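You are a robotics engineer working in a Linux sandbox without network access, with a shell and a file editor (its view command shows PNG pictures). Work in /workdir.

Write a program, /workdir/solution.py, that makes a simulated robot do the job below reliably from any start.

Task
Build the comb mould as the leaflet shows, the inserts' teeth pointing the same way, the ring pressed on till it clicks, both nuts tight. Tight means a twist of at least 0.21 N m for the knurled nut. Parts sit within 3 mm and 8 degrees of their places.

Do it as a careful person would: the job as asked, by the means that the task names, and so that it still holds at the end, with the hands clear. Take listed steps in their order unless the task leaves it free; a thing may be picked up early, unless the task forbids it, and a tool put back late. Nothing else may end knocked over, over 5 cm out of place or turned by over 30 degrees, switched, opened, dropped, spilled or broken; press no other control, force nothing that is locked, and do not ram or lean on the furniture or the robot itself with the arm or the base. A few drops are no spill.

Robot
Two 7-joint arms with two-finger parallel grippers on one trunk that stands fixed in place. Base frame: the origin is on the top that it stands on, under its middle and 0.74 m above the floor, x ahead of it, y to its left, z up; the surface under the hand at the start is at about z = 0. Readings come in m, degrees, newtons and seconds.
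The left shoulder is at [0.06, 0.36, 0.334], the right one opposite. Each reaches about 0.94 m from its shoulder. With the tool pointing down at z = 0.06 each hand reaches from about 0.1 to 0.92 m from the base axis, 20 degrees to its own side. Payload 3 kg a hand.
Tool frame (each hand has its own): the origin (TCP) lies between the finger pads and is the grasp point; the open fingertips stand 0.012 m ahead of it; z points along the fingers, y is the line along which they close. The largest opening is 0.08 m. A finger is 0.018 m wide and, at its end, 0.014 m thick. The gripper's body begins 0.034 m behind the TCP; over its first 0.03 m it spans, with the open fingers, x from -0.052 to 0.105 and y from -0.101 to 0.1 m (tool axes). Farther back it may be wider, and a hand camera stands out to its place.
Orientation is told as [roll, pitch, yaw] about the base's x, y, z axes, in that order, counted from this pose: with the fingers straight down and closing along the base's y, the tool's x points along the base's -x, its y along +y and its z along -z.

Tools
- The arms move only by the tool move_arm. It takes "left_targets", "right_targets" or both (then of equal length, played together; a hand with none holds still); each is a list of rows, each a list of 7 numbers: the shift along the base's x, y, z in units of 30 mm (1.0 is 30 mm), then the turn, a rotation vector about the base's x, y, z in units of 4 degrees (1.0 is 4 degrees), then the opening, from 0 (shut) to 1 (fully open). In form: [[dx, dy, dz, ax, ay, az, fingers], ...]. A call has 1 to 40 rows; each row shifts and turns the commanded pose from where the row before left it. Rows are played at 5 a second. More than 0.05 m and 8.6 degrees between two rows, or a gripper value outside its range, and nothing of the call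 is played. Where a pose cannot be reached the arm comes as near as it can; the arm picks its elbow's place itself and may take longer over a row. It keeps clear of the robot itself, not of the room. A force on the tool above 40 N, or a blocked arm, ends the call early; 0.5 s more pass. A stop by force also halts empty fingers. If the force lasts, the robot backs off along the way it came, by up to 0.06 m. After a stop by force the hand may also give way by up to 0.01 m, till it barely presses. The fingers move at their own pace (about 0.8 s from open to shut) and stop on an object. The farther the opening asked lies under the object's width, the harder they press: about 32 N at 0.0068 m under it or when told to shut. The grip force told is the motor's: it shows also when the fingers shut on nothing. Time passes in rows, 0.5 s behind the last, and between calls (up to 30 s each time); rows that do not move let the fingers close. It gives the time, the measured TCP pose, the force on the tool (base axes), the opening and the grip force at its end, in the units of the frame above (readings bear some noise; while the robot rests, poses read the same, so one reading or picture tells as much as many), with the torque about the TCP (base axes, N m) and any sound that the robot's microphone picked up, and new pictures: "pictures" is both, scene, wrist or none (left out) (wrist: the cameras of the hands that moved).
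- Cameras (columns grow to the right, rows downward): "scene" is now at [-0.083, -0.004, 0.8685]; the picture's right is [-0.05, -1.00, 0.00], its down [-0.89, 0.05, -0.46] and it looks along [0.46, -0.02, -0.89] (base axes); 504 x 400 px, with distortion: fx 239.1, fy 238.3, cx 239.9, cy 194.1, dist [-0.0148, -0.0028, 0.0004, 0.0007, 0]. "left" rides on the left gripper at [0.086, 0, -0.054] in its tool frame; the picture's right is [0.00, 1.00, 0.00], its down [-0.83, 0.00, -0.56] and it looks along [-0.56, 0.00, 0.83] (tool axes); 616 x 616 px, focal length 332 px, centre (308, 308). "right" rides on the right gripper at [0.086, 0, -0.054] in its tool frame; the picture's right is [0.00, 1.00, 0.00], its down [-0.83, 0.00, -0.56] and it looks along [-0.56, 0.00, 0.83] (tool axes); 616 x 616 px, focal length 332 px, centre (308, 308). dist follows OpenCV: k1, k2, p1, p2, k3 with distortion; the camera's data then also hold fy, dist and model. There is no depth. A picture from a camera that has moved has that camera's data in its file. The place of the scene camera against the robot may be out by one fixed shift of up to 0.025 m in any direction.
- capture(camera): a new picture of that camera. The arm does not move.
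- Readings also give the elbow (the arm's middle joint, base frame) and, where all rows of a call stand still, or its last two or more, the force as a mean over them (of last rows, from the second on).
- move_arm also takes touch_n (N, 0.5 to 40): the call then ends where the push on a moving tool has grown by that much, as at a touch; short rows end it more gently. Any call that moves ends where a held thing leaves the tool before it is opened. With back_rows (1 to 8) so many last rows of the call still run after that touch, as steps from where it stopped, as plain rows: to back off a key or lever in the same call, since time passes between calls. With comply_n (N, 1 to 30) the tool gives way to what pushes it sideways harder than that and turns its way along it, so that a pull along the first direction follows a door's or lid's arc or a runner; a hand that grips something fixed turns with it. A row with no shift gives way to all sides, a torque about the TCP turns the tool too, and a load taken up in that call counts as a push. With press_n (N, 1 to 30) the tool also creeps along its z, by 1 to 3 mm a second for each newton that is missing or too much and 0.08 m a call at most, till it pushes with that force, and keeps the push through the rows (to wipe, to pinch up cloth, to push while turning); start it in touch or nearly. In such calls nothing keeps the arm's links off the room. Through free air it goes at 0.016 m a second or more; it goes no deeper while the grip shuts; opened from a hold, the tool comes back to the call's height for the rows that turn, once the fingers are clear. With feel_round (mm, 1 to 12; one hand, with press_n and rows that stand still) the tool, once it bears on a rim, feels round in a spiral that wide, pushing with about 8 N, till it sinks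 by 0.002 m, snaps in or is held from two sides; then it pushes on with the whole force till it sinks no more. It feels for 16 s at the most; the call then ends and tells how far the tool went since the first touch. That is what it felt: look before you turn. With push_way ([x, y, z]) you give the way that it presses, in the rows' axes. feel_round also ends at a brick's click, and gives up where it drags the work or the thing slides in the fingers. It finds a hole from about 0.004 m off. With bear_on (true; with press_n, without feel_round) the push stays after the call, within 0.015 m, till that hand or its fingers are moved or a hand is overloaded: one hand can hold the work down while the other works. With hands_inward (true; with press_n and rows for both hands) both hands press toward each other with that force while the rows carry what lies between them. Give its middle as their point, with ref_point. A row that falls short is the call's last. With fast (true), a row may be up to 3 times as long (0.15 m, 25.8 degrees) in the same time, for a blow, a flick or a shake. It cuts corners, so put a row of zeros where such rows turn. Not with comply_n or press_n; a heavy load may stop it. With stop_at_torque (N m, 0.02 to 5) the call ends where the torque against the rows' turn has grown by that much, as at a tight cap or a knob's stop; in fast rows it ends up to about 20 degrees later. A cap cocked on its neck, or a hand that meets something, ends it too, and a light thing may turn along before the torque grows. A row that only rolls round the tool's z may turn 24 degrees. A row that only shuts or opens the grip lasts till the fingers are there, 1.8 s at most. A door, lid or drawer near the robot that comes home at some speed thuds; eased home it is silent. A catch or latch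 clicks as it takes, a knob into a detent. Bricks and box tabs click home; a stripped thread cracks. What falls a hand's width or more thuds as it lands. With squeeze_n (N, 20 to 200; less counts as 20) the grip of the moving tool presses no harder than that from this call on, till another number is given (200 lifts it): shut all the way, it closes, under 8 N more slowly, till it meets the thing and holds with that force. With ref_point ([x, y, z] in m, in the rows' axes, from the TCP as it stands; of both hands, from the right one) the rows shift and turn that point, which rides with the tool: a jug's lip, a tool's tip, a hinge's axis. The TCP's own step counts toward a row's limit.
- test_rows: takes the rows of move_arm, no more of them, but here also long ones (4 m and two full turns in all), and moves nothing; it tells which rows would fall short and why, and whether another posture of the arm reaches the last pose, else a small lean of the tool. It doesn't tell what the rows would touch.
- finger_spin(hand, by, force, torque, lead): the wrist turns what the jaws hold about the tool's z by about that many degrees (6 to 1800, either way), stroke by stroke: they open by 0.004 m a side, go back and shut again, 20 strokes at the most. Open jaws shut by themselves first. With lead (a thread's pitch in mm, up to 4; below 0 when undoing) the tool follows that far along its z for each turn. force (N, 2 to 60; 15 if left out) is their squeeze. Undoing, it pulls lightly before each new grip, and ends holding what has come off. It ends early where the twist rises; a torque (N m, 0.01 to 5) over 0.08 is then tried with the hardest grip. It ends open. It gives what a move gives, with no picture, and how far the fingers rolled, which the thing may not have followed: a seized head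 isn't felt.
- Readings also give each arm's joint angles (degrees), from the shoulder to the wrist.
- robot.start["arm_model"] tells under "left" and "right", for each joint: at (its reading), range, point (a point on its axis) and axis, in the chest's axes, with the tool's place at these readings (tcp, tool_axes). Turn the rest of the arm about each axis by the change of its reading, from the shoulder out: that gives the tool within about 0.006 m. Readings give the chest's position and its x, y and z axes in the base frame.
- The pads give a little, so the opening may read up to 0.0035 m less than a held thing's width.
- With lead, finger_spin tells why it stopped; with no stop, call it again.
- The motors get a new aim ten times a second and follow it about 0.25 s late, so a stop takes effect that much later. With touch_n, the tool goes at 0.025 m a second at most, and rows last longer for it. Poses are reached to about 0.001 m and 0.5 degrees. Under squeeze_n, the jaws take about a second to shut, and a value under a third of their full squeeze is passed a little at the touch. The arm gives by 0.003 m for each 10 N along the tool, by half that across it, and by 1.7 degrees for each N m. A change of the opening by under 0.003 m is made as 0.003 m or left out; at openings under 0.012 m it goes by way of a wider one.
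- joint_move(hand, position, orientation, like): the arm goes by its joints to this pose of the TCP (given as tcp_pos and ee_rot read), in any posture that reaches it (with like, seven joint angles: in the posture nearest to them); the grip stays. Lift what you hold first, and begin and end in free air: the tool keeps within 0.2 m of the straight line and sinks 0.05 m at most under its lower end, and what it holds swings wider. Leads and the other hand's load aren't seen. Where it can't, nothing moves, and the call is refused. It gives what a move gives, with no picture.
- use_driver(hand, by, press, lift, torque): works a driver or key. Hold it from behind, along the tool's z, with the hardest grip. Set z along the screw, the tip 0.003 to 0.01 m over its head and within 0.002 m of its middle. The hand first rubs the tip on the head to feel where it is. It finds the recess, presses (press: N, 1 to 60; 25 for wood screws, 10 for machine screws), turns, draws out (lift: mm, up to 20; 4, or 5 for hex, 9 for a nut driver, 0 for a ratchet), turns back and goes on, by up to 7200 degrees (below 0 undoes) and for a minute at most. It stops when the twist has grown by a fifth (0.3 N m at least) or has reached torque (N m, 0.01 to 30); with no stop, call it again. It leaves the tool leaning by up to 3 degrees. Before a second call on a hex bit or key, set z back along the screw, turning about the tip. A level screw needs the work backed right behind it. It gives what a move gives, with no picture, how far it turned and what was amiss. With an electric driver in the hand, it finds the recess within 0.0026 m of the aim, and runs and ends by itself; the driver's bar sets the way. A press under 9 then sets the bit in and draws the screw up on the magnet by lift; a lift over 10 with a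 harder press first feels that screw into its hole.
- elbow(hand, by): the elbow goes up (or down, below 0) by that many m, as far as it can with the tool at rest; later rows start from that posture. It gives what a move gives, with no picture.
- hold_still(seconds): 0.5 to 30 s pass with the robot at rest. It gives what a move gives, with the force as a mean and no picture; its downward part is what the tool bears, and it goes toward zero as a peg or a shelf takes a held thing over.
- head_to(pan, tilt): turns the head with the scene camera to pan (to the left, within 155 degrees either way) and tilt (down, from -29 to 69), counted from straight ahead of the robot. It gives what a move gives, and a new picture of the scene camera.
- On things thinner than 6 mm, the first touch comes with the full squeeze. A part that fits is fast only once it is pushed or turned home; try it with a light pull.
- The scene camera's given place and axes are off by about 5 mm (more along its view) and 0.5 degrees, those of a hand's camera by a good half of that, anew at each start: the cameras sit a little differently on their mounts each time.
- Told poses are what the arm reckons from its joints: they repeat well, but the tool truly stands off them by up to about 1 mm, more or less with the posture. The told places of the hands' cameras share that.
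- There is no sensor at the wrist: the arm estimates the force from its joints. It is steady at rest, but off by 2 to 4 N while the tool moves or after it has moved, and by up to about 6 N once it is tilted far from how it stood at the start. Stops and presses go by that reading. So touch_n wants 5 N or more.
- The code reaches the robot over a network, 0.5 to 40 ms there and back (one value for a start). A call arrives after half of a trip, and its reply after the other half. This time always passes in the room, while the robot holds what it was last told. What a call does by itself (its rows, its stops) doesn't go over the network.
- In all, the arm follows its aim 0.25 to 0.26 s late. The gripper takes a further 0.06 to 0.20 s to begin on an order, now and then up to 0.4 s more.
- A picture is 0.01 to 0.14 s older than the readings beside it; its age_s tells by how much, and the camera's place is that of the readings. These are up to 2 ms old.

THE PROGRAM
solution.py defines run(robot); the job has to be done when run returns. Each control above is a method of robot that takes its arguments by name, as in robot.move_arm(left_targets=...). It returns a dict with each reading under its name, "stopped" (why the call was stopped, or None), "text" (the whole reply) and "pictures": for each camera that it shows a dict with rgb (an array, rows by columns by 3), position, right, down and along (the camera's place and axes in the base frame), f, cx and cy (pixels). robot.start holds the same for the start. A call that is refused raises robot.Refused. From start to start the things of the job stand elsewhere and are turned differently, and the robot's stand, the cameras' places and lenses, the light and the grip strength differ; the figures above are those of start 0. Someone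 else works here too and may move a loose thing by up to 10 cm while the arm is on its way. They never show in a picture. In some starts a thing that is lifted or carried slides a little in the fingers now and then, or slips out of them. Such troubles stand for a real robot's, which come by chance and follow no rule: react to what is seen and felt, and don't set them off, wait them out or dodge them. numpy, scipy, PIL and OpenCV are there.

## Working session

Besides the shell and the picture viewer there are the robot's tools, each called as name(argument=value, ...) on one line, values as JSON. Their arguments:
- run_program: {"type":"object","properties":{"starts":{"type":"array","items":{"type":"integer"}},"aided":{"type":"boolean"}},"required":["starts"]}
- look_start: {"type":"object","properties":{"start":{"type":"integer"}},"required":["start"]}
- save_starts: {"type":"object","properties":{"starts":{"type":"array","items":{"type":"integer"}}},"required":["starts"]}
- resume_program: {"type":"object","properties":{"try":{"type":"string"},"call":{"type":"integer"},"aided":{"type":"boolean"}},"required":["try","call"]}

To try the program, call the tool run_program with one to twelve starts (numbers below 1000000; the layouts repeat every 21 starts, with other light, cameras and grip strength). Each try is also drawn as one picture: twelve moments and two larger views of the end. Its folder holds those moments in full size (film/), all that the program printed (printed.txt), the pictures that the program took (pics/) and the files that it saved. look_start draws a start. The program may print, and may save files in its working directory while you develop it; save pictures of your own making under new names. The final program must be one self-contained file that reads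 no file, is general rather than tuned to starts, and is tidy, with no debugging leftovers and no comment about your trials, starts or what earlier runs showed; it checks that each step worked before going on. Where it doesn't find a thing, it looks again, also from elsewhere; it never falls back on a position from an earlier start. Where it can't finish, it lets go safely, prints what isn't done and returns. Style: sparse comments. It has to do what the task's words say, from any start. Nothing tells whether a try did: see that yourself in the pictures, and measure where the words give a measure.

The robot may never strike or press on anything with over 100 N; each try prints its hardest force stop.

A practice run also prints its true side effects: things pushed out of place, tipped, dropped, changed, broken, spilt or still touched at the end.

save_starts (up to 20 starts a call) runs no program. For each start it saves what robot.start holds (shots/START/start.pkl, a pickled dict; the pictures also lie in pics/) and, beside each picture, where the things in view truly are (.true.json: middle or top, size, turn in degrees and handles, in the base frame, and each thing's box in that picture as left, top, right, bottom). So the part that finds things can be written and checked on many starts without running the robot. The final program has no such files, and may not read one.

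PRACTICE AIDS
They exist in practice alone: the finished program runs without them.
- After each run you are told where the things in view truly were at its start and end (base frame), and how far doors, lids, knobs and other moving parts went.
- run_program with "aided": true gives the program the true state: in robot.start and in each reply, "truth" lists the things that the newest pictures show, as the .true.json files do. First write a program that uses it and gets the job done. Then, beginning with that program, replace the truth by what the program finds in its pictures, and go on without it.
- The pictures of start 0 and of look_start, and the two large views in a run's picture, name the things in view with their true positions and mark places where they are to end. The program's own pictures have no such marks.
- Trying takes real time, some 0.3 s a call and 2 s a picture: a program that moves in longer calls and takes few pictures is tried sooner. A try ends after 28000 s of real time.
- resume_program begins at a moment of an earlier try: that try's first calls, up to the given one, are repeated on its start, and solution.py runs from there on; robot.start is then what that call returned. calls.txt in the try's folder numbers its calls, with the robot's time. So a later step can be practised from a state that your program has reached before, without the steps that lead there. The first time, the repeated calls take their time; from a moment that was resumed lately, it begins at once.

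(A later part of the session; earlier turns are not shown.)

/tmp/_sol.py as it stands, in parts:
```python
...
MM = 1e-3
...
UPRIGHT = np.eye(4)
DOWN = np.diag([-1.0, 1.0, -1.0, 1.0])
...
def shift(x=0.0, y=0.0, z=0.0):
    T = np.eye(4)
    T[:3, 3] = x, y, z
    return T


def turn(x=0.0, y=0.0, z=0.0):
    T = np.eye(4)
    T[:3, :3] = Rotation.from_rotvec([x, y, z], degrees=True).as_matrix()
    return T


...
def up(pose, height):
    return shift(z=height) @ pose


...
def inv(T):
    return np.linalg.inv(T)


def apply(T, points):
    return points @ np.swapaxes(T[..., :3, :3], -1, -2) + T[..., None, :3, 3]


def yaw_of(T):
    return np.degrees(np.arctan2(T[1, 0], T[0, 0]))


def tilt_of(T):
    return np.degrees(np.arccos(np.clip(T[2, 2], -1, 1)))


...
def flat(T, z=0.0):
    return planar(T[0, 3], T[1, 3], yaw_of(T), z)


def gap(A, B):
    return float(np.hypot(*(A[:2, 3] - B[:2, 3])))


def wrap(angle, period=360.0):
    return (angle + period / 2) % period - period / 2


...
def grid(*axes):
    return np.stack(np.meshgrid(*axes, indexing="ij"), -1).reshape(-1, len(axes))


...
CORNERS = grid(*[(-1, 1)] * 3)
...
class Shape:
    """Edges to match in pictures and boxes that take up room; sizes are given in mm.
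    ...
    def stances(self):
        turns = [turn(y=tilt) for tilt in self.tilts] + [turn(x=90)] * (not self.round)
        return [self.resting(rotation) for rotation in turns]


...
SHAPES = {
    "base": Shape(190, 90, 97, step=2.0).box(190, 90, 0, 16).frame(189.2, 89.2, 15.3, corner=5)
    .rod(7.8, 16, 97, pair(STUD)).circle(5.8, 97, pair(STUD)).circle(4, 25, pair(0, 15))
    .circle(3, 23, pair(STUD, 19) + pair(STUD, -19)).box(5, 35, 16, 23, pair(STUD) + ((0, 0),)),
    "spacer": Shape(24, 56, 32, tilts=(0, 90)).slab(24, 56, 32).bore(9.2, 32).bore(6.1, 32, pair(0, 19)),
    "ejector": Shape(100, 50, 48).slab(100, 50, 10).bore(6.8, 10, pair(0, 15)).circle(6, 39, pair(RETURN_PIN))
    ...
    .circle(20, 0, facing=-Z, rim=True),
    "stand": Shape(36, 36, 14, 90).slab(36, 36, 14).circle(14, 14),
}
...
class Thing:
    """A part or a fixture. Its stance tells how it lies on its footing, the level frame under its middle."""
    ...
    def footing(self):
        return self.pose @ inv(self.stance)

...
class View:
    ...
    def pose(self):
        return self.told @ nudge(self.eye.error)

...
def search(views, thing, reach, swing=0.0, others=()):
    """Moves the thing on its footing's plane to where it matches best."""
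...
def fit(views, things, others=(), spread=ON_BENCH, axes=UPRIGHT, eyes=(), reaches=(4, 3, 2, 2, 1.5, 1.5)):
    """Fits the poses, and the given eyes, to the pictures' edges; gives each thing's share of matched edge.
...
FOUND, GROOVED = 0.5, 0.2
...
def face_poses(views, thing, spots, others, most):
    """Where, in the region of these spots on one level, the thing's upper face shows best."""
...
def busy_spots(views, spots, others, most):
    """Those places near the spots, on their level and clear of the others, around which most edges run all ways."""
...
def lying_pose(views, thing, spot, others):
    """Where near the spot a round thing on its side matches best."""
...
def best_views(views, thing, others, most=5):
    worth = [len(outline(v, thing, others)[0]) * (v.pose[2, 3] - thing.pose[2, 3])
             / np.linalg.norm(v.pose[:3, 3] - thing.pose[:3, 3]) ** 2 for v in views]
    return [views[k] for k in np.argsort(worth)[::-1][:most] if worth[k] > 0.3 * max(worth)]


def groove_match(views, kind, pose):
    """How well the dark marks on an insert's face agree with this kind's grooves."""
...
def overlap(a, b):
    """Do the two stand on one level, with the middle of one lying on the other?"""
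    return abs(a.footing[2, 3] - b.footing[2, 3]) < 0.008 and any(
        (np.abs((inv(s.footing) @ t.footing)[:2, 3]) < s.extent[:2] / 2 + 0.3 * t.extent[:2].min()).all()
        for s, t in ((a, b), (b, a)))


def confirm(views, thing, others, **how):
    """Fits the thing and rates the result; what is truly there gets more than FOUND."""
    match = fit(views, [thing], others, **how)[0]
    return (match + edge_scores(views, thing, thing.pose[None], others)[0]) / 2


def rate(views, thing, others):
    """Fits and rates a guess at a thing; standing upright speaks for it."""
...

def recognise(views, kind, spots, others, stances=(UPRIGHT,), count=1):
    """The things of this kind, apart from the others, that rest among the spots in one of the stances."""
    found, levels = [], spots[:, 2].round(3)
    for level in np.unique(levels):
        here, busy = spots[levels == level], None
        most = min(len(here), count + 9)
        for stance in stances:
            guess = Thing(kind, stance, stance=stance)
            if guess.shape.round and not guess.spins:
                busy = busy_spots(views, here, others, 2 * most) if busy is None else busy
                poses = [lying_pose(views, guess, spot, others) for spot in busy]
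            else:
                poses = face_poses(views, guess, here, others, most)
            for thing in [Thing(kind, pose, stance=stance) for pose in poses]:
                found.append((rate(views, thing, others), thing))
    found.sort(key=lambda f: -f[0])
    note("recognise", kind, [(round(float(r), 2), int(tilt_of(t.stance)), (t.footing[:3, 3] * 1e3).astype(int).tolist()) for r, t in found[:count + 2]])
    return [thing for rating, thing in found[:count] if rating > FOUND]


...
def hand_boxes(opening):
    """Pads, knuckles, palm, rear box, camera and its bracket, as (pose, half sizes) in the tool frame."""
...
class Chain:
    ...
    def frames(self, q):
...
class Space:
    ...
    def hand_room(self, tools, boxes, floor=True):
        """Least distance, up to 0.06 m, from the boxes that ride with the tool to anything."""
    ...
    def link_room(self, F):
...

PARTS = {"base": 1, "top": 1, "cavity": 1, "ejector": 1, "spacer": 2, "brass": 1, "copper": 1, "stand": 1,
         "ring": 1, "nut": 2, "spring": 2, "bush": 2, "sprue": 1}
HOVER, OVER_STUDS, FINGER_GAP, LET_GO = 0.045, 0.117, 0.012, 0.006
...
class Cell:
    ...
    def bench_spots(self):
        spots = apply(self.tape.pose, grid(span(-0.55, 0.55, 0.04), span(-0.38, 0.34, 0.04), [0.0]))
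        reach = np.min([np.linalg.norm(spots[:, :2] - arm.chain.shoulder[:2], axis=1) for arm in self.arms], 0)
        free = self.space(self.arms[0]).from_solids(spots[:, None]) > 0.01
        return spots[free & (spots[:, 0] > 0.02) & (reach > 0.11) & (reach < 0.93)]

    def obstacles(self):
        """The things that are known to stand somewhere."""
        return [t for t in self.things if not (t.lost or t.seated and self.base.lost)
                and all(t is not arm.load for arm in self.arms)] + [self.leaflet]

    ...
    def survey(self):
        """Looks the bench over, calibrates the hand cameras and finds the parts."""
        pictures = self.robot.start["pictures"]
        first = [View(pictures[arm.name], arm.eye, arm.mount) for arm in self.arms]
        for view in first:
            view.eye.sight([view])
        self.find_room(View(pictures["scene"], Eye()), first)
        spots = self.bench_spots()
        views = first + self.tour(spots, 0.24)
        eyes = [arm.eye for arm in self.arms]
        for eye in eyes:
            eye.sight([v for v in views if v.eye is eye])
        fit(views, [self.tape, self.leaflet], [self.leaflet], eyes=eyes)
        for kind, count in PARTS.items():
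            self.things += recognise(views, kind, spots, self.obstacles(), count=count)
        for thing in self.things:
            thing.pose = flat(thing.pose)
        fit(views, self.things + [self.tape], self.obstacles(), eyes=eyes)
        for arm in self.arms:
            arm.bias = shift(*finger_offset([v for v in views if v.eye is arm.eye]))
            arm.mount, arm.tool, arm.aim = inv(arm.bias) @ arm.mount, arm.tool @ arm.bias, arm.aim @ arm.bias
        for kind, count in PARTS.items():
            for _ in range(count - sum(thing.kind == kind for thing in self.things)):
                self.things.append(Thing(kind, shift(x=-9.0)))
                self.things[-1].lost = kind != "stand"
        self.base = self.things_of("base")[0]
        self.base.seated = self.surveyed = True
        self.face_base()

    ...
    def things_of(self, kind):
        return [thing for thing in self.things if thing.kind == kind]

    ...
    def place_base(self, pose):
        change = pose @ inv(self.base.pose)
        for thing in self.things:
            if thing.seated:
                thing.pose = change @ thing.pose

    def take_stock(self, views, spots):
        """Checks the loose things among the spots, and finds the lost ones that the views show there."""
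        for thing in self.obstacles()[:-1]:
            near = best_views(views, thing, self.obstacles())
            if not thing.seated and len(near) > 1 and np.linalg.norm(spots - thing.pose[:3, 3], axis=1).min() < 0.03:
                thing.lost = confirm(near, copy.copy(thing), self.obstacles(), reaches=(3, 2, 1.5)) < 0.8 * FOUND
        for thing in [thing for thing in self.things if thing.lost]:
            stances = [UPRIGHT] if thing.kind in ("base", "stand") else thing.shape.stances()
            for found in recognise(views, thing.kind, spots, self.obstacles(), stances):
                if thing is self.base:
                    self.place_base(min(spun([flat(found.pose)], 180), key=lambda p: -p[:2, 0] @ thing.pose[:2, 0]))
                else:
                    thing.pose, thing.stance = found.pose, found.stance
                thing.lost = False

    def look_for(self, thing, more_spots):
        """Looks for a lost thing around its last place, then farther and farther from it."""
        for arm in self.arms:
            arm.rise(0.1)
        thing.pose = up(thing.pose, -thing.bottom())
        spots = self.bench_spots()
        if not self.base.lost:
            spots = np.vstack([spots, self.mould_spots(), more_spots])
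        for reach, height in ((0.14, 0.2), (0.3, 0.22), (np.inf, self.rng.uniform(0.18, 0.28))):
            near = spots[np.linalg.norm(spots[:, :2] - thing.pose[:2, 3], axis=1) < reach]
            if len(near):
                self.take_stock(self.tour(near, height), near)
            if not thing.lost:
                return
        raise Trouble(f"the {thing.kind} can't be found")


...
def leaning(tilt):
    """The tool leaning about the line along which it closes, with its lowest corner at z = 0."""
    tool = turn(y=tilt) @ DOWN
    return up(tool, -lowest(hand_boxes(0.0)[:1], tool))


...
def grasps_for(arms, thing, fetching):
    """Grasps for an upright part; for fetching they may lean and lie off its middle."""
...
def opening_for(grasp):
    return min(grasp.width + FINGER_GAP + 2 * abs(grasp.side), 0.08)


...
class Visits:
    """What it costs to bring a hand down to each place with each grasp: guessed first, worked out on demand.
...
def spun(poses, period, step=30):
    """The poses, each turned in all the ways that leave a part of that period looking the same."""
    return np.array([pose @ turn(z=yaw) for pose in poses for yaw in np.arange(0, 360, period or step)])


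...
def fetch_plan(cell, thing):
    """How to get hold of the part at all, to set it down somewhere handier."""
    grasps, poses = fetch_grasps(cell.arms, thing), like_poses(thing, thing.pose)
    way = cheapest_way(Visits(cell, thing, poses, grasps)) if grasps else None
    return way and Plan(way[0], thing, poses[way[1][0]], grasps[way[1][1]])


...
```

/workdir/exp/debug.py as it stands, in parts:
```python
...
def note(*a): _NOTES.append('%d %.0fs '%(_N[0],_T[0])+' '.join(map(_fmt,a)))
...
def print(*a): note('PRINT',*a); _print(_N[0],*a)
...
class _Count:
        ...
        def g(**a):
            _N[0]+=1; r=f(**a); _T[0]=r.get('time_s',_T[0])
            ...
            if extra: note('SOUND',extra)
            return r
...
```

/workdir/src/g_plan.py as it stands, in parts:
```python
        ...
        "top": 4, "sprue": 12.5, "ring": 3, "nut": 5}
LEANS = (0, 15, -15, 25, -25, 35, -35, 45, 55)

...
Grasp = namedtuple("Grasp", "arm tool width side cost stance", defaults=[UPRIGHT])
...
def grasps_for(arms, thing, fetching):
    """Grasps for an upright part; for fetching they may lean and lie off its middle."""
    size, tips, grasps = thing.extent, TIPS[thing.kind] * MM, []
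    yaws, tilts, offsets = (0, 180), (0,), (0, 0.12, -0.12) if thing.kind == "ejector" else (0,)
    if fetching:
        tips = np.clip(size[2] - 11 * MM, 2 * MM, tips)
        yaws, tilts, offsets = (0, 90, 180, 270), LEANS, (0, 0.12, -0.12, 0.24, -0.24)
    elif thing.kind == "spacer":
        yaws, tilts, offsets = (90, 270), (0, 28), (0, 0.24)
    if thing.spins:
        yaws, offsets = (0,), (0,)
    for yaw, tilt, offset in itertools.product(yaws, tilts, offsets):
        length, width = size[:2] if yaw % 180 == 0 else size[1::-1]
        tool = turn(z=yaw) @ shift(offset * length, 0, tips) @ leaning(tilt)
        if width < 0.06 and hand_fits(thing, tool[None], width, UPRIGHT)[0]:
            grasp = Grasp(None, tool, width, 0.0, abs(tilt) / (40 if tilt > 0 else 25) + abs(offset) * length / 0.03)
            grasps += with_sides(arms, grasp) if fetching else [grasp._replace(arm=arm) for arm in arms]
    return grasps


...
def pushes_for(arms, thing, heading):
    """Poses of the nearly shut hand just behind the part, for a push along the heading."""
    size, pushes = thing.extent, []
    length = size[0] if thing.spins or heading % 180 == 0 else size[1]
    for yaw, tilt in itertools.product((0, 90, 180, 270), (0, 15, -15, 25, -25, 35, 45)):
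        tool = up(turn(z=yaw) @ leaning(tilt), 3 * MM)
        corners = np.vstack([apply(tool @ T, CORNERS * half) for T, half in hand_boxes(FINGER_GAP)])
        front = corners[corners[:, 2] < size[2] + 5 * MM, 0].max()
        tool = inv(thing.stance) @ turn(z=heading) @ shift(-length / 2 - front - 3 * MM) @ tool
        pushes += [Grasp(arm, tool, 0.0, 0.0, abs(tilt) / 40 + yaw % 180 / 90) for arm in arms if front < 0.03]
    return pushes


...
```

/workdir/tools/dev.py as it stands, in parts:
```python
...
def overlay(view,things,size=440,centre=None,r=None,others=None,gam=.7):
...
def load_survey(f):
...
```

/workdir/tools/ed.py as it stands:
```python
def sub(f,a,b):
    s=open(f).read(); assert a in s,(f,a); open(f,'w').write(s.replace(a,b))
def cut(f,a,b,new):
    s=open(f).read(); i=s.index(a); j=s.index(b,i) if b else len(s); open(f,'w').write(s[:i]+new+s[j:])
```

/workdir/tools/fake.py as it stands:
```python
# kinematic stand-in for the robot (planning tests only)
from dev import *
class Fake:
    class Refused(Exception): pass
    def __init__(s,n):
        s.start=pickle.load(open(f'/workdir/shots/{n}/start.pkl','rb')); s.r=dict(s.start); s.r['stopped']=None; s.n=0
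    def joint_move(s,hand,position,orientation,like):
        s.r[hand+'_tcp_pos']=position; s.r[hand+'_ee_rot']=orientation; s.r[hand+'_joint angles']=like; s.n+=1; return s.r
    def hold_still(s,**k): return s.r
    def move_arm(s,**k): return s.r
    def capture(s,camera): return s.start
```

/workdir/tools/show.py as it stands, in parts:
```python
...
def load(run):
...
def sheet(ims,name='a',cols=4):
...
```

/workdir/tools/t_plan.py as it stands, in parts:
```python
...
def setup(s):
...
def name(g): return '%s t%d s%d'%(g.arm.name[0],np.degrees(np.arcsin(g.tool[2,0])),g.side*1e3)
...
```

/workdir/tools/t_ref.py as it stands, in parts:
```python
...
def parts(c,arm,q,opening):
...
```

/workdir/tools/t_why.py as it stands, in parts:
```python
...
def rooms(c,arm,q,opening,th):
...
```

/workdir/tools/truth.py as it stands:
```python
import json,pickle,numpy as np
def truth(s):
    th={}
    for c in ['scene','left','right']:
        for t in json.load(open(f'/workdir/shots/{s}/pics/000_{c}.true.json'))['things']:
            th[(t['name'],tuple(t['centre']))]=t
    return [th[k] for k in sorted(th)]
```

run_program(starts=[10])

```text
start 10: the program ran to its end; ended at 42 s after 238 calls; force stops 0; side effects: none; picture: runs/020_start10/film.png
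truly, at the start (base frame, m): mould base middle [0.302, 0.137, 0.049], turned -43.0 degrees; ejector plate middle [0.456, 0.264, 0.024], turned 60.0 degrees; spacer block middle [0.534, 0.182, 0.016], turned -168.0 degrees; return spring middle [0.506, 0.077, 0.011], turned 158.0 degrees; spacer block middle [0.452, 0.473, 0.016], turned 38.0 degrees; return spring middle [0.415, 0.352, 0.011], turned 104.0 degrees; cavity plate middle [0.665, 0.312, 0.008], turned -106.0 degrees; brass comb insert middle [0.345, 0.395, 0.007], turned 106.0 degrees; copper comb insert middle [0.614, 0.466, 0.007], turned 2.0 degrees; guide bush middle [0.34, -0.248, 0.007], turned 133.0 degrees; guide bush middle [0.401, 0.018, 0.007], turned -162.0 degrees; top plate middle [0.249, -0.153, 0.01], turned -132.0 degrees; sprue bush middle [0.214, -0.043, 0.012], turned 5.0 degrees; locating ring middle [0.149, -0.277, 0.006], turned 123.0 degrees; knurled nut middle [0.269, -0.01, 0.008], turned 118.0 degrees; knurled nut middle [0.179, 0.113, 0.008], turned -140.0 degrees
truly, at the end (base frame, m): mould base middle [0.302, 0.137, 0.049], turned -43.0 degrees; ejector plate middle [0.456, 0.264, 0.024], turned 60.0 degrees; spacer block middle [0.534, 0.182, 0.016], turned -168.0 degrees; return spring middle [0.506, 0.077, 0.011], turned 158.0 degrees; spacer block middle [0.452, 0.473, 0.016], turned 38.0 degrees; return spring middle [0.415, 0.352, 0.011], turned 104.0 degrees; cavity plate middle [0.665, 0.312, 0.008], turned -106.0 degrees; brass comb insert middle [0.345, 0.395, 0.007], turned 106.0 degrees; copper comb insert middle [0.614, 0.466, 0.007], turned 2.0 degrees; guide bush middle [0.34, -0.248, 0.007], turned 133.0 degrees; guide bush middle [0.401, 0.018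, 0.007], turned -162.0 degrees; top plate middle [0.249, -0.153, 0.01], turned -132.0 degrees; sprue bush middle [0.214, -0.043, 0.012], turned 5.0 degrees; locating ring middle [0.149, -0.277, 0.006], turned 123.0 degrees; knurled nut middle [0.269, -0.01, 0.008], turned 118.0 degrees; knurled nut middle [0.179, 0.113, 0.008], turned -140.0 degrees
0 223
```

```bash
cd /workdir/tools; cat > t_m2.py <<'E'
from t_plan import *
import re
c=setup(10); arm=c.arms[0]; ped=c.arms[1].chain.shoulder*(1,1,0)
D=pickle.load(open('/workdir/runs/020_start10/margin.pkl','rb')); tab={}; L=[]
for nm,q,qo,T0,b,t,key in D:
    m=re.search(r'\(row (\d+): ([^;]*); short by ([\d.]+) m and ([\d.]+)',t)
    if not m: tab[key]='  --- '; continue
    k=int(m[1]); a=T0[:3,3]; step=(b-a)/39; l=np.linalg.norm(step)
    T=shift(*(step*(k-1)-step/l*min(float(m[3]),l)))@T0
    foot=(T@inv(up(turn(z=key[0])@leaning(key[2]),.003)))[:3,3]
    tab[key]='%4d%s '%(np.linalg.norm(foot-ped)*1e3,'b' if 'body' in m[2] else 'a' if 'other arm' in m[2] else 'j') if k>1 else '   x  '
    if k>1 and 'body' in m[2]: L.append((key,T,q))
pickle.dump(L,open('/tmp/lim.pkl','wb'))
for phi in (15,45,75):
    print('phi',phi,' tilts -35 -25 -15 0 15 25 35 45')
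    for yaw in range(0,360,30): print('%4d'%yaw,''.join(tab.get((yaw,phi,t),'   .  ') for t in (-35,-25,-15,0,15,25,35,45)))
print(D[5][5])
E
python t_m2.py
```

```text
phi 15  tilts -35 -25 -15 0 15 25 35 45
   0    .   227b  223b  209b  189b  172b  153b  134b 
  30    .     .     .   209b  189b  172b  154b  137b 
  60    .     .     .     .     .     .     .     .  
  90    .   207a  204b  203b    .     .   189b  183b 
 120    .   189b  194b  202b  204b  208b  209b  209b 
 150    .   137b  147a  174b  203b  220b  229b  240b 
 180  119b  133b  143b  154a  183b  209b  243b    x  
 210  122b  133b  143b  154a  188a  208b  244b    x  
 240  137b  144b  154b  169b  194b  208b    x     .  
 270  188b  193b  197b  202b  209b  209a    .     .  
 300  214b  214b  209b  199b  194b  189b    .     .  
 330  218b  199b  184b  164b  159b  153b    .     .  
phi 45  tilts -35 -25 -15 0 15 25 35 45
   0    .     .   190b  165b  158b  150b  144b  134b 
  30    .     .     .   210b  190b  174b  154b  139b 
  60    .     .     .     .     .     .     .     .  
  90  229b  220b  205b  175b    .   150b  144b    .  
 120  210b  210b  209b  205b  198b  194b    .     .  
 150  189b  194b  198b  205b  209b  210b  210b  210b 
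 180  134b  144b  150b  175b  205b  220b  234b  240b 
 210  124b  134b  145b  159b  185b  210b  244b    x  
 240  124b  134b  145b  159b  183b  210b  244b    x  
 270  134b  144b  153b  165b  190b  205b  220a  234b 
 300    .   194b  198b  204b  210b  215b  215b  214b 
 330    .   215b  210b  205b  198b  194b  189b  183b 
phi 75  tilts -35 -25 -15 0 15 25 35 45
   0    .     .     .   204b  197b  194b  189b  184b 
  30    .     .     .   169b  154b  149b  139b  133b 
  60    .     .     .     .     .     .     .     .  
  90  243b  228b  224b  210b  190b  174b    .     .  
 120  230b  220b  204b  175b  159b  154b    .     .  
 150  210b  210b  209b  204b  197b  195b    x     x  
 180  190b  195b  199b  204b  208b  209b    x     x  
 210  137b  145b  155b  179b  205b  220b    x     x  
 240  123a  135b  145b  157b  195a  215a    x     x  
 270    .   134b  145b  157b  185a  210b  244b    x  
 300    .     x   150b  163b  189b  204b  219b  230b 
 330    .     .   195b  203b  210b  215b  215b  215b 
left hand would fall short: row 21, 22, 23, 24, 25, 26, 27, 28, 29, 30, 31, 32, 33, 34, 35, 36, 37, 38, 39, 40 (row 21: the arm would meet the robot's body; short by 0.004 m and 0.0 degrees; no clear posture reaches the last pose from here)
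```

```bash
cd /workdir/tools; python - <<'E'
from t_why import *
c=setup(0); th=[t for t in c.things if t.kind=='copper'][0]
c.things=[t for t in c.things if t.kind not in ('cavity','spacer','ejector','spring','brass')]
print((inv(c.leaflet.pose)@th.pose)[:3,3]*1e3, yaw_of(inv(c.leaflet.pose)@th.pose))
G=grasps_for(c.arms,th,True); V=Visits(c,th,th.pose[None],G); R=[]
for k in np.argwhere(np.isfinite(V.cost)):
    k=tuple(k); g=V.grasps[k[-1]]; sp=V.spaces[g.arm]; b=hand_boxes(opening_for(g)); P=np.array([up(V.tools[k],h) for h in (0,.02,.045)])
    r=[sp.hand_room(P,[x],floor=i>1).min() for i,x in enumerate(b)]+[sp.link_room(sp.chain.frames(V.q[k])).min()]
    R.append((min(r),name(g),round(yaw_of(V.tools[k]@DOWN)),np.round(np.array(r)*1e3,0),(inv(th.pose)@V.tools[k])[:3,3]*1e3,rooms(c,g.arm,V.q[k],opening_for(g),th)))
for r in sorted(R,key=lambda r:-r[0])[:12]: print('  ',*r[1:])
print(fetch_plan(c,th))
E
```

```text
[-290.42  -74.4    -0.02] -69.24429866488995
   l t45 s-9 -67 [60. 36. 14. 14. -2. 14. 56. 60. 50.] [12.   -9.   17.85] [(('leaf', 'h4'), 3), (('leaf', 'h3'), 21), (('leaf', 'h1'), 36)]
   r t45 s-9 -67 [60. 36. 14. 14. -2. 14. 56. 60. 30.] [12.   -9.   17.85] [(('leaf', 'h4'), 3), (('leaf', 'h3'), 21), (('post', 'c5'), 30)]
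   l t45 s0 -67 [60. 36. 14. 14. -5. 14. 56. 60. 59.] [12.    0.   17.85] [(('leaf', 'h4'), 3), (('leaf', 'h3'), 21), (('leaf', 'h1'), 36)]
   r t45 s0 -67 [60. 36. 14. 14. -5. 14. 56. 60. 37.] [12.    0.   17.85] [(('leaf', 'h4'), 3), (('leaf', 'h3'), 21), (('leaf', 'h1'), 36)]
   l t45 s-9 -67 [60. 38. 14. 14. -7. 14. 50. 60. 51.] [ 6.   -9.   17.85] [(('leaf', 'h4'), -1), (('leaf', 'h3'), 22), (('leaf', 'h1'), 39)]
   r t45 s-9 -67 [60. 38. 14. 14. -7. 14. 50. 60. 29.] [ 6.   -9.   17.85] [(('leaf', 'h4'), -1), (('leaf', 'h3'), 22), (('post', 'c5'), 29)]
   l t45 s9 -67 [60. 19. 14.  4. -8. 14. 53. 60. 60.] [12.    9.   17.85] [(('leaf', 'h4'), 3), (('leaf', 'h3'), 4), (('leaf', 'h1'), 21)]
   r t45 s9 -67 [60. 19. 14.  4. -8. 14. 53. 60. 41.] [12.    9.   17.85] [(('leaf', 'h4'), 3), (('leaf', 'h3'), 4), (('leaf', 'h1'), 21)]
   l t35 s-9 -67 [60. 35. 17. 17. -8. 26. 39. 60. 50.] [12.   -9.   17.99] [(('leaf', 'h4'), 0), (('leaf', 'h3'), 22), (('leaf', 'h1'), 36)]
   r t35 s-9 -67 [60. 35. 17. 17. -8. 26. 39. 60. 22.] [12.   -9.   17.99] [(('leaf', 'h4'), 0), (('leaf', 'h3'), 22), (('post', 'c5'), 22)]
   l t-35 s9 113 [35. 60. 17. 17. -8. 60.  2. 28. 60.] [12.   -9.   17.99] [(('leaf', 'h4'), 0), (('leaf', 'h2'), 22), (('leaf', 'h0'), 36)]
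   r t-35 s9 113 [35. 60. 17. 17. -8. 60.  2. 28. 22.] [12.   -9.   17.99] [(('leaf', 'h4'), 0), (('leaf', 'h2'), 22), (('post', 'c5'), 22)]
None
```

```bash
cd /workdir; python - <<'E'
import sys; sys.path.insert(0,'tools')
from ed import *
f='src/g_plan.py'
sub(f,"LEANS = (0, 15, -15, 25, -25, 35, -35, 45, 55)","LEANS = (0, 15, -15, 25, -25, 35, -33, 45, 52)")
sub(f,"""    if thing.spins:
        yaws, offsets = (0,), (0,)
""","""    if thing.spins:
        yaws, offsets = (0,), (0, 0.006 / size[0]) if fetching else (0,)
""")
sub(f,"""            grasp = Grasp(None, tool, width, 0.0, abs(tilt) / (40 if tilt > 0 else 25) + abs(offset) * length / 0.03)
""","""            cost = abs(tilt) / (40 if tilt > 0 else 25) + abs(offset) * length / (0.003 if thing.spins else 0.03)
            grasp = Grasp(None, tool, width, 0.0, cost)
""")
cut(f,"    for yaw, tilt in itertools.product((0, 90, 180, 270), (0, 15, -15, 25, -25, 35, 45)):","    return pushes","""    for yaw, tilt in itertools.product(range(0, 360, 30), (0, 15, -15, 25, -25, 35, 45)):
        tool = up(turn(z=yaw) @ leaning(tilt), 3 * MM)
        corners = np.vstack([apply(tool @ T, CORNERS * half) for T, half in hand_boxes(FINGER_GAP)])
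        corners = corners[corners[:, 2] < size[2] + 5 * MM]
        front = corners[:, 0].max()
        aside = corners[corners[:, 0] > front - MM, 1].mean()
        tool = inv(thing.stance) @ turn(z=heading) @ shift(-length / 2 - front - 3 * MM, -aside) @ tool
        cost = abs(tilt) / 40 + (0 if yaw % 180 == 0 else 1 if yaw % 90 == 0 else 2)
        pushes += [Grasp(arm, tool, 0.0, 0.0, cost) for arm in arms if front < 0.03]
""")
E
cd tools; time python t_plan.py 0 10 19; sed -n 1,30p plot.py
```

```text
0  spac:r3.8 spac:l2.9 ejec:l2.1 spri:r5.1d18 [cavi [0.3  0.12] SHOVE r t0 s0 [-0.   -0.04  0.  ] r t0 s0 0.5 -> [0.28 0.01]] cavi:r1.2(10s) bras:l2.8 [copp [0.14 0.2 ] SHOVE r t-25 s0 [-0.02 -0.01  0.  ] l t52 s0 3.4 -> [0.32 0.05]] copp:r2.9(10s) bush:r2.5 [top [0.74 0.26] l t35 s0 2.3 -> [0.28 0.01]] top:r1.8 spru:r4.2 [ring [ 0.86 -0.05] r t25 s0 1.3 -> [ 0.56 -0.11]] ring:r2.5 nut:l1.8 [nut [0.82 0.05] l t14 s0 1.1 -> [ 0.52 -0.11]] nut:l1.9 26
10  [spac [0.45 0.47] l t0 s0 0.5 -> [0.51 0.39]] spac:r3.1 spac:r3.0 ejec:r2.1 spri:r5.0d18 spri:r5.0d18 cavi:l1.7 [bras [0.34 0.4 ] r t14 s0 1.3 -> [0.48 0.19]] bras:r2.8 copp:l3.0 [bush [ 0.34 -0.25] l t-14 s0 1.4 -> [0.46 0.05]] bush:r2.8 bush:r2.5 top:l2.4 spru:r4.3 [ring [ 0.15 -0.28] l t52 s0 5.1 -> [0.48 0.14]] ring:r2.5 nut:r2.2 nut:r1.9 10
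19  spac:r6.2 spac:l2.9 ejec:l2.1 spri:r4.9d18 spri:l5.1d18 cavi:l1.2 bras:r2.8 [copp [0.27 0.17] r t0 s0 0.7 -> [0.37 0.01]] copp:r3.2 bush:r2.7 [top [0.85 0.2 ] l t14 s0 2.1 -> [0.81 0.13]] top:l2.0 spru:r4.1 ring:r2.5 nut:l1.9 nut:l1.8 4
import sys; sys.path.insert(0,'tools')
from truth import *
import cv2
for s in (0,21,1,22):
    st=pickle.load(open(f'shots/{s}/start.pkl','rb'))
    print(s,[(t['name'][:6],t['centre'][:2],t['yaw']) for t in truth(s)][:7],st['left_tcp_pos'])
for s in range(0,24,2):
    st=pickle.load(open(f'shots/{s}/start.pkl','rb')); p=st['pictures']
    print(s,p['scene']['position'],p['scene']['f'],p['left']['f'],p['left']['cx'],p['left']['rgb'].shape,p['scene']['rgb'].shape,p['left'].get('dist'),st['arm_model']['left']['point'][0])
S=270
W=np.full((int(S*1.05)*4,int(S*1.3)*6,3),255,np.uint8)
col={'mould':(0,0,0),'eject':(128,128,128),'space':(200,120,0),'retur':(0,200,220),'cavit':(255,0,255),'brass':(0,160,160),'coppe':(0,100,255),'guide':(0,70,140),'top p':(0,0,255),'sprue':(0,160,0),'locat':(80,0,80),'knurl':(255,0,0),'leafl':(180,180,180),'bush ':(150,220,150)}
for s in range(21):
    ox=int(S*1.3)*(s%6);oy=int(S*1.05)*(s//6)
    P=lambda x,y:(int(ox+(0.75-y)*S),int(oy+(0.98-x)*S))
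    cv2.rectangle(W,(ox,oy),(ox+int(S*1.3),oy+int(S*1.05)),(0,0,0),1); cv2.putText(W,str(s),(ox+5,oy+20),0,0.6,(0,0,0))
    for y in(.36,-.36): cv2.circle(W,P(.06,y),int(.09*S),(0,0,0),1)
    cv2.circle(W,P(0,0),3,(0,0,0),-1)
    for t in truth(s):
        a=np.radians(t['yaw']);c,sn=np.cos(a),np.sin(a);L,w=t['size'][:2]
        q=[P(t['centre'][0]+c*u*L/2-sn*v*w/2,t['centre'][1]+sn*u*L/2+c*v*w/2) for u,v in[(1,1),(1,-1),(-1,-1),(-1,1)]]
        cv2.fillPoly(W,[np.array(q)],col[t['name'][:5]])
cv2.imwrite('v/a.png',W)
real	1m0.597s
user	0m59.521s
sys	0m1.214s
```

```bash
cd /workdir; cat > tools/t_survey.py <<'E'
from dev import *
import _sol
for f in sys.argv[1:]:
    c,V,T=load_survey(f); eyes=[a.eye for a in c.arms]; spots=c.bench_spots(); t0=time.time()
    fit(V,[c.tape,c.leaflet],[c.leaflet],eyes=eyes)
    for kind,count in PARTS.items():
        got=recognise(V,kind,spots,c.obstacles(),count=count); c.things+=got
        for g in got:
            tt=min([t for t in T if t.kind==kind],key=lambda t:gap(t.pose,g.pose),default=None)
            print('   ',kind,'err',tt and round(gap(tt.pose,g.pose)*1e3,1),tt and round(wrap(yaw_of(g.pose)-yaw_of(tt.pose),g.shape.period or 1e-9),1), [round(float(groove_match(best_views(V,g,c.obstacles()),k,p)),2) for k in ('brass','copper') for p in (g.pose,g.pose@turn(z=180))] if g.shape.grooves is not None else '')
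    print(time.time()-t0)
E
cd tools; NOTE=1 python t_survey.py ../runs/009_start0/survey.pkl ../runs/009_start13/survey.pkl | cut -c1-200
```

```text
recognise base [(0.89, 0, [518, 39, 0]), (0.25, 0, [720, 269, 3]), (0.22, 0, [314, 139, 0])]
    base err 0.8 -0.1 
recognise top [(0.96, 0, [739, 258, 0]), (0.61, 0, [301, 120, -2]), (0.4, 0, [728, 320, 0])]
    top err 1.0 -0.1 
recognise cavity [(0.88, 0, [301, 120, 0]), (0.23, 0, [504, -33, 0]), (0.22, 0, [405, -222, 0])]
    cavity err 0.2 0.5 
recognise ejector [(0.91, 0, [406, -222, 0]), (0.91, 0, [406, -222, 0]), (0.25, 0, [326, 166, 0])]
    ejector err 0.2 -0.2 
recognise spacer [(0.94, 0, [210, -82, 0]), (0.38, 0, [118, 77, 0]), (0.28, 0, [203, -59, 0]), (0.28, 0, [145, 189, 0])]
    spacer err 0.2 -0.0 
recognise brass [(1.08, 0, [302, -280, 0]), (0.46, 0, [43, 240, 0]), (0.42, 0, [395, 172, 0])]
    brass err 0.1 0.4 [0.89, -0.17, 0.32, 0.13]
recognise copper [(1.06, 0, [143, 201, 0]), (0.36, 0, [48, -51, 0]), (0.0, 0, [73, 8, 0])]
    copper err 0.5 -0.4 [0.39, 0.11, 0.85, -0.12]
recognise stand [(0.95, 0, [744, 34, 0]), (0.36, 0, [855, -48, 0]), (0.27, 0, [781, -60, 0])]
    stand err 0.5 -0.0 
recognise ring [(0.85, 0, [857, -48, 0]), (0.28, 0, [403, -111, 0]), (0.27, 0, [815, 56, 1])]
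    ring err 0.8 -0.0 
recognise nut [(0.95, 0, [409, -114, 0]), (0.95, 0, [409, -114, 0]), (0.83, 0, [818, 52, 0]), (0.34, 0, [620, -64, 0])]
    nut err 1.0 0.0 
    nut err 1.0 0.0 
recognise spring [(0.88, 0, [519, -74, 0]), (0.8, 0, [329, -48, 0]), (0.58, 0, [622, -66, 0]), (0.23, 0, [91, 44, 0])]
    spring err 0.9 0.0 
    spring err 0.4 0.0 
recognise bush [(0.82, 0, [354, 14, 0]), (0.81, 0, [781, -60, 0]), (0.49, 0, [625, -64, 0]), (0.25, 0, [818, 52, 1])]
    bush err 0.3 -0.0 
    bush err 0.2 -0.0 
recognise sprue [(0.68, 0, [624, -64, 0]), (0.21, 0, [819, 50, 1]), (0.21, 0, [67, 26, 0])]
    sprue err 1.0 0.0 
49.74892044067383
recognise base [(0.82, 0, [369, -68, 0]), (0.82, 0, [369, -68, 0]), (0.24, 0, [747, 301, 0])]
    base err 0.8 0.2 
recognise top [(0.92, 0, [649, -274, 0]), (0.92, 0, [649, -274, 0]), (0.57, 0, [328, 256, -1])]
    top err 1.0 -0.5 
recognise cavity [(0.81, 0, [328, 258, 0]), (0.81, 0, [328, 258, 0]), (0.25, 0, [887, 479, 0])]
    cavity err 0.7 -0.4 
recognise ejector [(0.89, 0, [352, -255, 0]), (0.89, 0, [352, -255, 0]), (0.23, 0, [303, 319, 0])]
    ejector err 0.2 -0.2 
recognise spacer [(0.82, 0, [89, 63, 0]), (0.81, 0, [118, -178, 0]), (0.34, 0, [765, 190, 0]), (0.34, 0, [765, 190, 0])]
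    spacer err 1.0 -0.2 
    spacer err 0.9 0.1 
recognise brass [(0.98, 0, [124, 126, 0]), (0.0, 0, [287, 53, 0]), (0.0, 0, [592, -321, 0])]
    brass err 1.1 0.3 [0.81, -0.17, 0.44, 0.06]
recognise copper [(0.97, 0, [287, 53, 0]), (0.97, 0, [287, 53, 0]), (0.0, 0, [123, 129, 0])]
    copper err 1.3 0.4 [0.5, 0.05, 0.71, -0.06]
recognise stand [(0.93, 0, [586, -325, 0]), (0.93, 0, [586, -325, 0]), (0.43, 0, [485, -364, 0])]
    stand err 0.8 0.1 
recognise ring [(0.88, 0, [485, -363, 0]), (0.88, 0, [485, -363, 0]), (0.33, 0, [60, -286, 0])]
    ring err 0.5 0.0 
recognise nut [(0.87, 0, [516, -299, 0]), (0.87, 0, [516, -299, 0]), (0.83, 0, [647, -405, 0]), (0.83, 0, [647, -405, 0])]
    nut err 0.8 -0.0 
    nut err 0.8 0.0 
recognise spring [(0.87, 0, [515, -66, 0]), (0.87, 0, [515, -66, 0]), (0.78, 0, [200, 55, 0]), (0.77, 0, [200, 55, 0])]
    spring err 0.9 -0.0 
    spring err 0.9 0.0 
recognise bush [(0.8, 0, [424, -189, 0]), (0.8, 0, [424, -189, 0]), (0.78, 0, [479, -145, 0]), (0.78, 0, [479, -145, 0])]
    bush err 0.3 -0.0 
    bush err 0.4 -0.0 
recognise sprue [(0.65, 0, [646, -179, 0]), (0.65, 0, [646, -179, 0]), (0.3, 0, [644, -408, 0])]
    sprue err 0.8 0.0 
44.374541997909546
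```

```bash
cd /workdir; python - <<'E'
import sys; sys.path.insert(0,'tools')
from ed import *
f='src/d_find.py'
cut(f,"def recognise(",None,'''def guesses(views, kind, spots, others, fallen):
    """Rated guesses at a thing of this kind among the spots; standing upright unless it may have fallen."""
    things, levels = [], spots[:, 2].round(3)
    for level in np.unique(levels):
        here = spots[levels == level]
        most = min(len(here), 12)
        for stance in SHAPES[kind].stances() if fallen else [UPRIGHT]:
            guess = Thing(kind, stance, stance=stance)
            if guess.shape.round and not guess.spins:
                poses = [lying_pose(views, guess, spot, others) for spot in busy_spots(views, here, others, most)]
            else:
                poses = face_poses(views, guess, here, others, most)
            things += [Thing(kind, pose, stance=stance) for pose in poses]
    return [(rate(views, thing, others), thing) for thing in things]


def recognise(views, kinds, spots, others, fallen=False):
    """Those of the wanted kinds that rest among the spots: first the blocks, then the small round parts."""
    found = []
    for small in (False, True):
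        group = [kind for kind in dict.fromkeys(kinds) if SHAPES[kind].round == small]
        rated = sorted((g for kind in group for g in guesses(views, kind, spots, others + found, fallen)), key=lambda g: -g[0])
        for rating, thing in rated:
            wanted = kinds.count(thing.kind) > sum(t.kind == thing.kind for t in found)
            if rating > FOUND and wanted and not any(overlap(thing, t) for t in found):
                found.append(thing)
        for kind in group: note("recognise", kind, [("+" * (t in found), round(float(r), 2), int(tilt_of(t.stance)), (t.footing[:3, 3] * 1e3).astype(int).tolist()) for r, t in rated if t.kind == kind][:kinds.count(kind) + 2])
    return found
''')
f='src/f_cell.py'
sub(f,"spots = apply(self.tape.pose, grid(","spots = apply(flat(self.tape.pose), grid(")
cut(f,"        for kind, count in PARTS.items():\n            self.things += recognise","        for thing in self.things:\n            thing.pose = flat","""        self.things = recognise(views, [*PARTS, "stand"], spots, [self.leaflet])
""")
cut(f,"        for kind, count in PARTS.items():\n            for _ in range","        self.base = self.things_of","""        for kind in PARTS:
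            if len(self.things_of(kind)) < PARTS.count(kind):
                self.things.append(Thing(kind, shift(x=-9.0)))
                self.things[-1].lost = True
""")
cut(f,"PARTS = {","HOVER,","""PARTS = ["base", "ejector", "cavity", "brass", "copper", "top", "sprue", "ring"] + 2 * ["spacer", "spring", "bush", "nut"]
""")
cut(f,"        for thing in [thing for thing in self.things if thing.lost]:","    def look_for","""        lost = [thing for thing in self.things if thing.lost]
        for found in recognise(views, [thing.kind for thing in lost], spots, self.obstacles(), fallen=True):
            thing = min((t for t in lost if t.lost and t.kind == found.kind), key=lambda t: gap(t.pose, found.pose))
            if thing is self.base:
                self.place_base(min(spun([flat(found.pose)], 180), key=lambda p: -p[:2, 0] @ thing.pose[:2, 0]))
            else:
                thing.pose, thing.stance = found.pose, found.stance
            thing.lost = False

""")
f='src/b_shapes.py'
sub(f,"[turn(x=90)] * (not self.round)","[turn(x=90)] * (90 in self.tilts and not self.round)")
sub(f,'Shape(190, 90, 97, step=2.0)','Shape(190, 90, 97, step=2.0, tilts=(0,))')
sub(f,'Shape(36, 36, 14, 90)','Shape(36, 36, 14, 90, tilts=(0,))')
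E
cat > tools/t_survey.py <<'E'
from show import *
import _sol
ims=[]
for f in sys.argv[1:]:
    c,V,T=load_survey(f); eyes=[a.eye for a in c.arms]; spots=c.bench_spots(); t0=time.time()
    fit(V,[c.tape,c.leaflet],[c.leaflet],eyes=eyes)
    c.things=recognise(V,PARTS+['stand'],spots,[c.leaflet]); out=[]
    for g in c.things:
        tt=min([t for t in T if t.kind==g.kind],key=lambda t:gap(t.pose,g.pose),default=None)
        out.append(tt and round(gap(tt.pose,g.pose)*1e3,1))
    print(len(out),out,time.time()-t0)
    for t in [t for t in T if t.kind=='sprue' or t.kind=='spacer' and t.pose[0,3]<.115 and not ims]:
        t=min([g for g in c.things if gap(g.pose,t.pose)<.003]+[t],key=lambda g:g is t)
        ims+=[overlay(v,[t],300,others=c.obstacles()) for v in best_views(V,t,c.obstacles())][:4]
sheet(ims)
E
cd tools; NOTE=1 python t_survey.py ../runs/009_start0/survey.pkl ../runs/009_start13/survey.pkl | cut -c1-200
```

```text
recognise base [('+', 0.89, 0, [518, 39, 0]), ('', 0.22, 0, [314, 139, 0]), ('', 0.2, 0, [172, 267, 0])]
recognise ejector [('+', 0.91, 0, [406, -222, 0]), ('', 0.29, 0, [40, -292, 0]), ('', 0.2, 0, [745, 226, 0])]
recognise cavity [('+', 0.88, 0, [301, 120, 0]), ('', 0.42, 0, [739, 258, 3]), ('', 0.22, 0, [407, -222, 0])]
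recognise brass [('+', 1.08, 0, [302, -280, 0]), ('', 0.43, 0, [193, 191, 0]), ('', 0.0, 0, [143, 201, 0])]
recognise copper [('', 0.0, 0, [303, -280, 0]), ('', 0.0, 0, [142, 202, 0]), ('', 0.0, 0, [745, 28, 0])]
recognise top [('+', 0.96, 0, [739, 258, 0]), ('', 0.6, 0, [302, 120, -2]), ('', 0.37, 0, [728, 323, 0])]
recognise spacer [('+', 0.94, 0, [210, -82, 0]), ('+', 0.84, 0, [109, 60, 0]), ('', 0.28, 0, [144, 189, 0]), ('', 0.27, 0, [66, 261, 0])]
recognise stand [('+', 0.95, 0, [744, 34, 0]), ('', 0.61, 0, [139, 207, 0]), ('', 0.6, 0, [297, -275, 0])]
recognise sprue [('+', 0.68, 0, [624, -64, 0]), ('', 0.44, 0, [139, 200, 0]), ('', 0.43, 0, [520, -74, 0])]
recognise ring [('+', 0.85, 0, [857, -48, 0]), ('', 0.48, 0, [144, 197, 0]), ('', 0.29, 0, [64, -276, 0])]
recognise spring [('+', 0.88, 0, [519, -74, 0]), ('+', 0.8, 0, [329, -48, 0]), ('', 0.58, 0, [622, -66, 0]), ('', 0.42, 0, [57, 270, 0])]
recognise bush [('+', 0.81, 0, [354, 14, 0]), ('+', 0.81, 0, [781, -60, 0]), ('', 0.57, 0, [857, -48, -1]), ('', 0.45, 0, [50, 277, 0])]
recognise nut [('+', 0.95, 0, [409, -114, 0]), ('+', 0.83, 0, [818, 52, 0]), ('', 0.45, 0, [132, 208, 0]), ('', 0.44, 0, [62, 273, 0])]
16 [0.1, 1.0, 0.5, 0.2, 0.2, 0.8, 0.2, 0.6, 1.0, 0.9, 0.8, 0.7, 0.3, 0.2, 0.4, 1.0] 28.143362760543823
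recognise base [('+', 0.82, 0, [369, -68, 0]), ('', 0.24, 0, [747, 301, 0]), ('', 0.23, 0, [312, -776, 0])]
recognise ejector [('+', 0.89, 0, [352, -255, 0]), ('', 0.3, 0, [314, 234, 0]), ('', 0.24, 0, [324, -120, 0])]
recognise cavity [('+', 0.81, 0, [328, 258, 0]), ('', 0.4, 0, [649, -274, 1]), ('', 0.25, 0, [886, 481, 0])]
recognise brass [('+', 0.98, 0, [124, 126, 0]), ('', 0.58, 0, [304, 207, 0]), ('', 0.0, 0, [287, 53, 0])]
recognise copper [('+', 0.97, 0, [287, 53, 0]), ('', 0.54, 0, [368, 299, 0]), ('', 0.0, 0, [123, 127, 0])]
recognise top [('+', 0.92, 0, [649, -274, 0]), ('', 0.58, 0, [329, 257, -1]), ('', 0.35, 0, [597, -230, 0])]
recognise spacer [('+', 0.82, 0, [89, 63, 0]), ('+', 0.81, 0, [118, -178, 0]), ('', 0.35, 0, [783, 172, 0]), ('', 0.34, 0, [765, 190, 0])]
recognise stand [('+', 0.93, 0, [586, -325, 0]), ('', 0.58, 0, [280, 52, 0]), ('', 0.47, 0, [117, 134, 0])]
recognise sprue [('+', 0.65, 0, [646, -179, 0]), ('', 0.43, 0, [515, -67, 0]), ('', 0.3, 0, [644, -408, 0])]
recognise ring [('+', 0.88, 0, [485, -363, 0]), ('', 0.32, 0, [60, -286, 0]), ('', 0.3, 0, [652, -406, 0])]
recognise spring [('+', 0.87, 0, [515, -66, 0]), ('+', 0.78, 0, [200, 55, 0]), ('', 0.49, 0, [424, -190, 0]), ('', 0.44, 0, [477, -148, 0])]
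recognise bush [('+', 0.8, 0, [424, -189, 0]), ('+', 0.78, 0, [479, -145, 0]), ('', 0.57, 0, [517, -62, 0]), ('', 0.45, 0, [199, 53, 0])]
recognise nut [('+', 0.87, 0, [516, -299, 0]), ('+', 0.83, 0, [647, -405, 0]), ('', 0.33, 0, [59, 274, 0]), ('', 0.3, 0, [645, -181, 0])]
17 [1.1, 1.3, 0.8, 1.0, 0.2, 1.0, 0.8, 0.9, 0.7, 0.5, 0.9, 0.8, 0.3, 0.3, 1.1, 1.2, 0.8] 33.614707708358765
```

View /workdir/v/a.jpg

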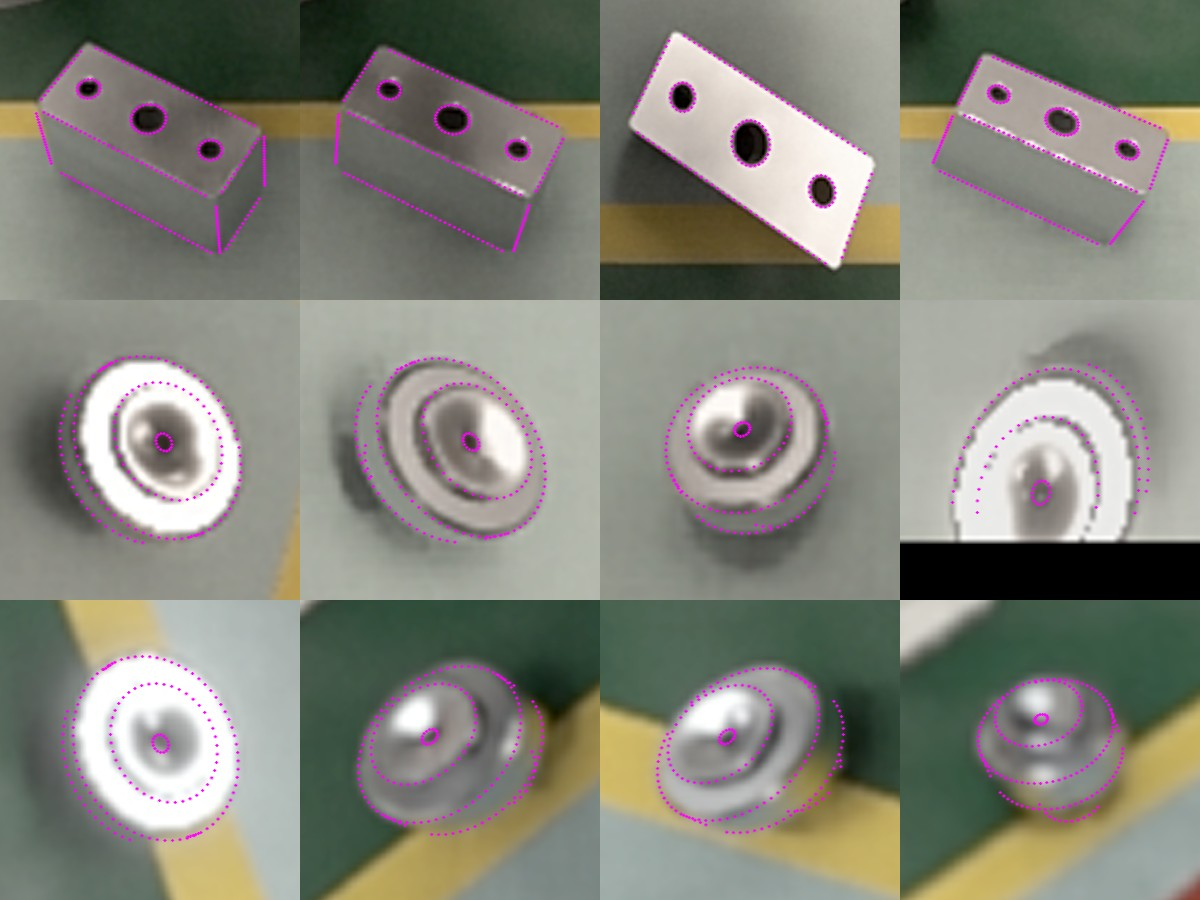

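```bash
cd /workdir/tools; python - <<'E'
from show import *
c,V,T=load_survey('../runs/009_start0/survey.pkl'); eyes=[a.eye for a in c.arms]; spots=c.bench_spots()
fit(V,[c.tape,c.leaflet],[c.leaflet],eyes=eyes)
t=[t for t in T if t.kind=='copper'][0]; print(t.pose[:2,3]*1e3,yaw_of(t.pose))
g=Thing('copper',np.eye(4)); ims=[]
for p in face_poses(V,g,spots,[c.leaflet],3):
    th=Thing('copper',p); print(p[:2,3]*1e3,yaw_of(p))
    if gap(p,t.pose)<.02:
        W=best_views(V,th,[c.leaflet]); ims+=[overlay(v,[th],300) for v in W][:4]
        print(confirm(W,th,[c.leaflet]),th.pose[:2,3]*1e3,yaw_of(th.pose),[round(float(groove_match(W,k,p)),2) for k in ('brass','copper') for p in (th.pose,th.pose@turn(z=180))])
        ims+=[overlay(v,[th],300) for v in W][:4]
sheet(ims)
E
```

```text
[143. 202.] -66.99999999999999
[ 304.18 -280.8 ] -54.11764705882356
[142.18 203.2 ] -68.23529411764709
0.7730584866016593 [142.73 202.47] -67.38688223988602 [0.47, 0.01, 0.4, 0.14]
[746.18  29.2 ] -87.05882352941177
```

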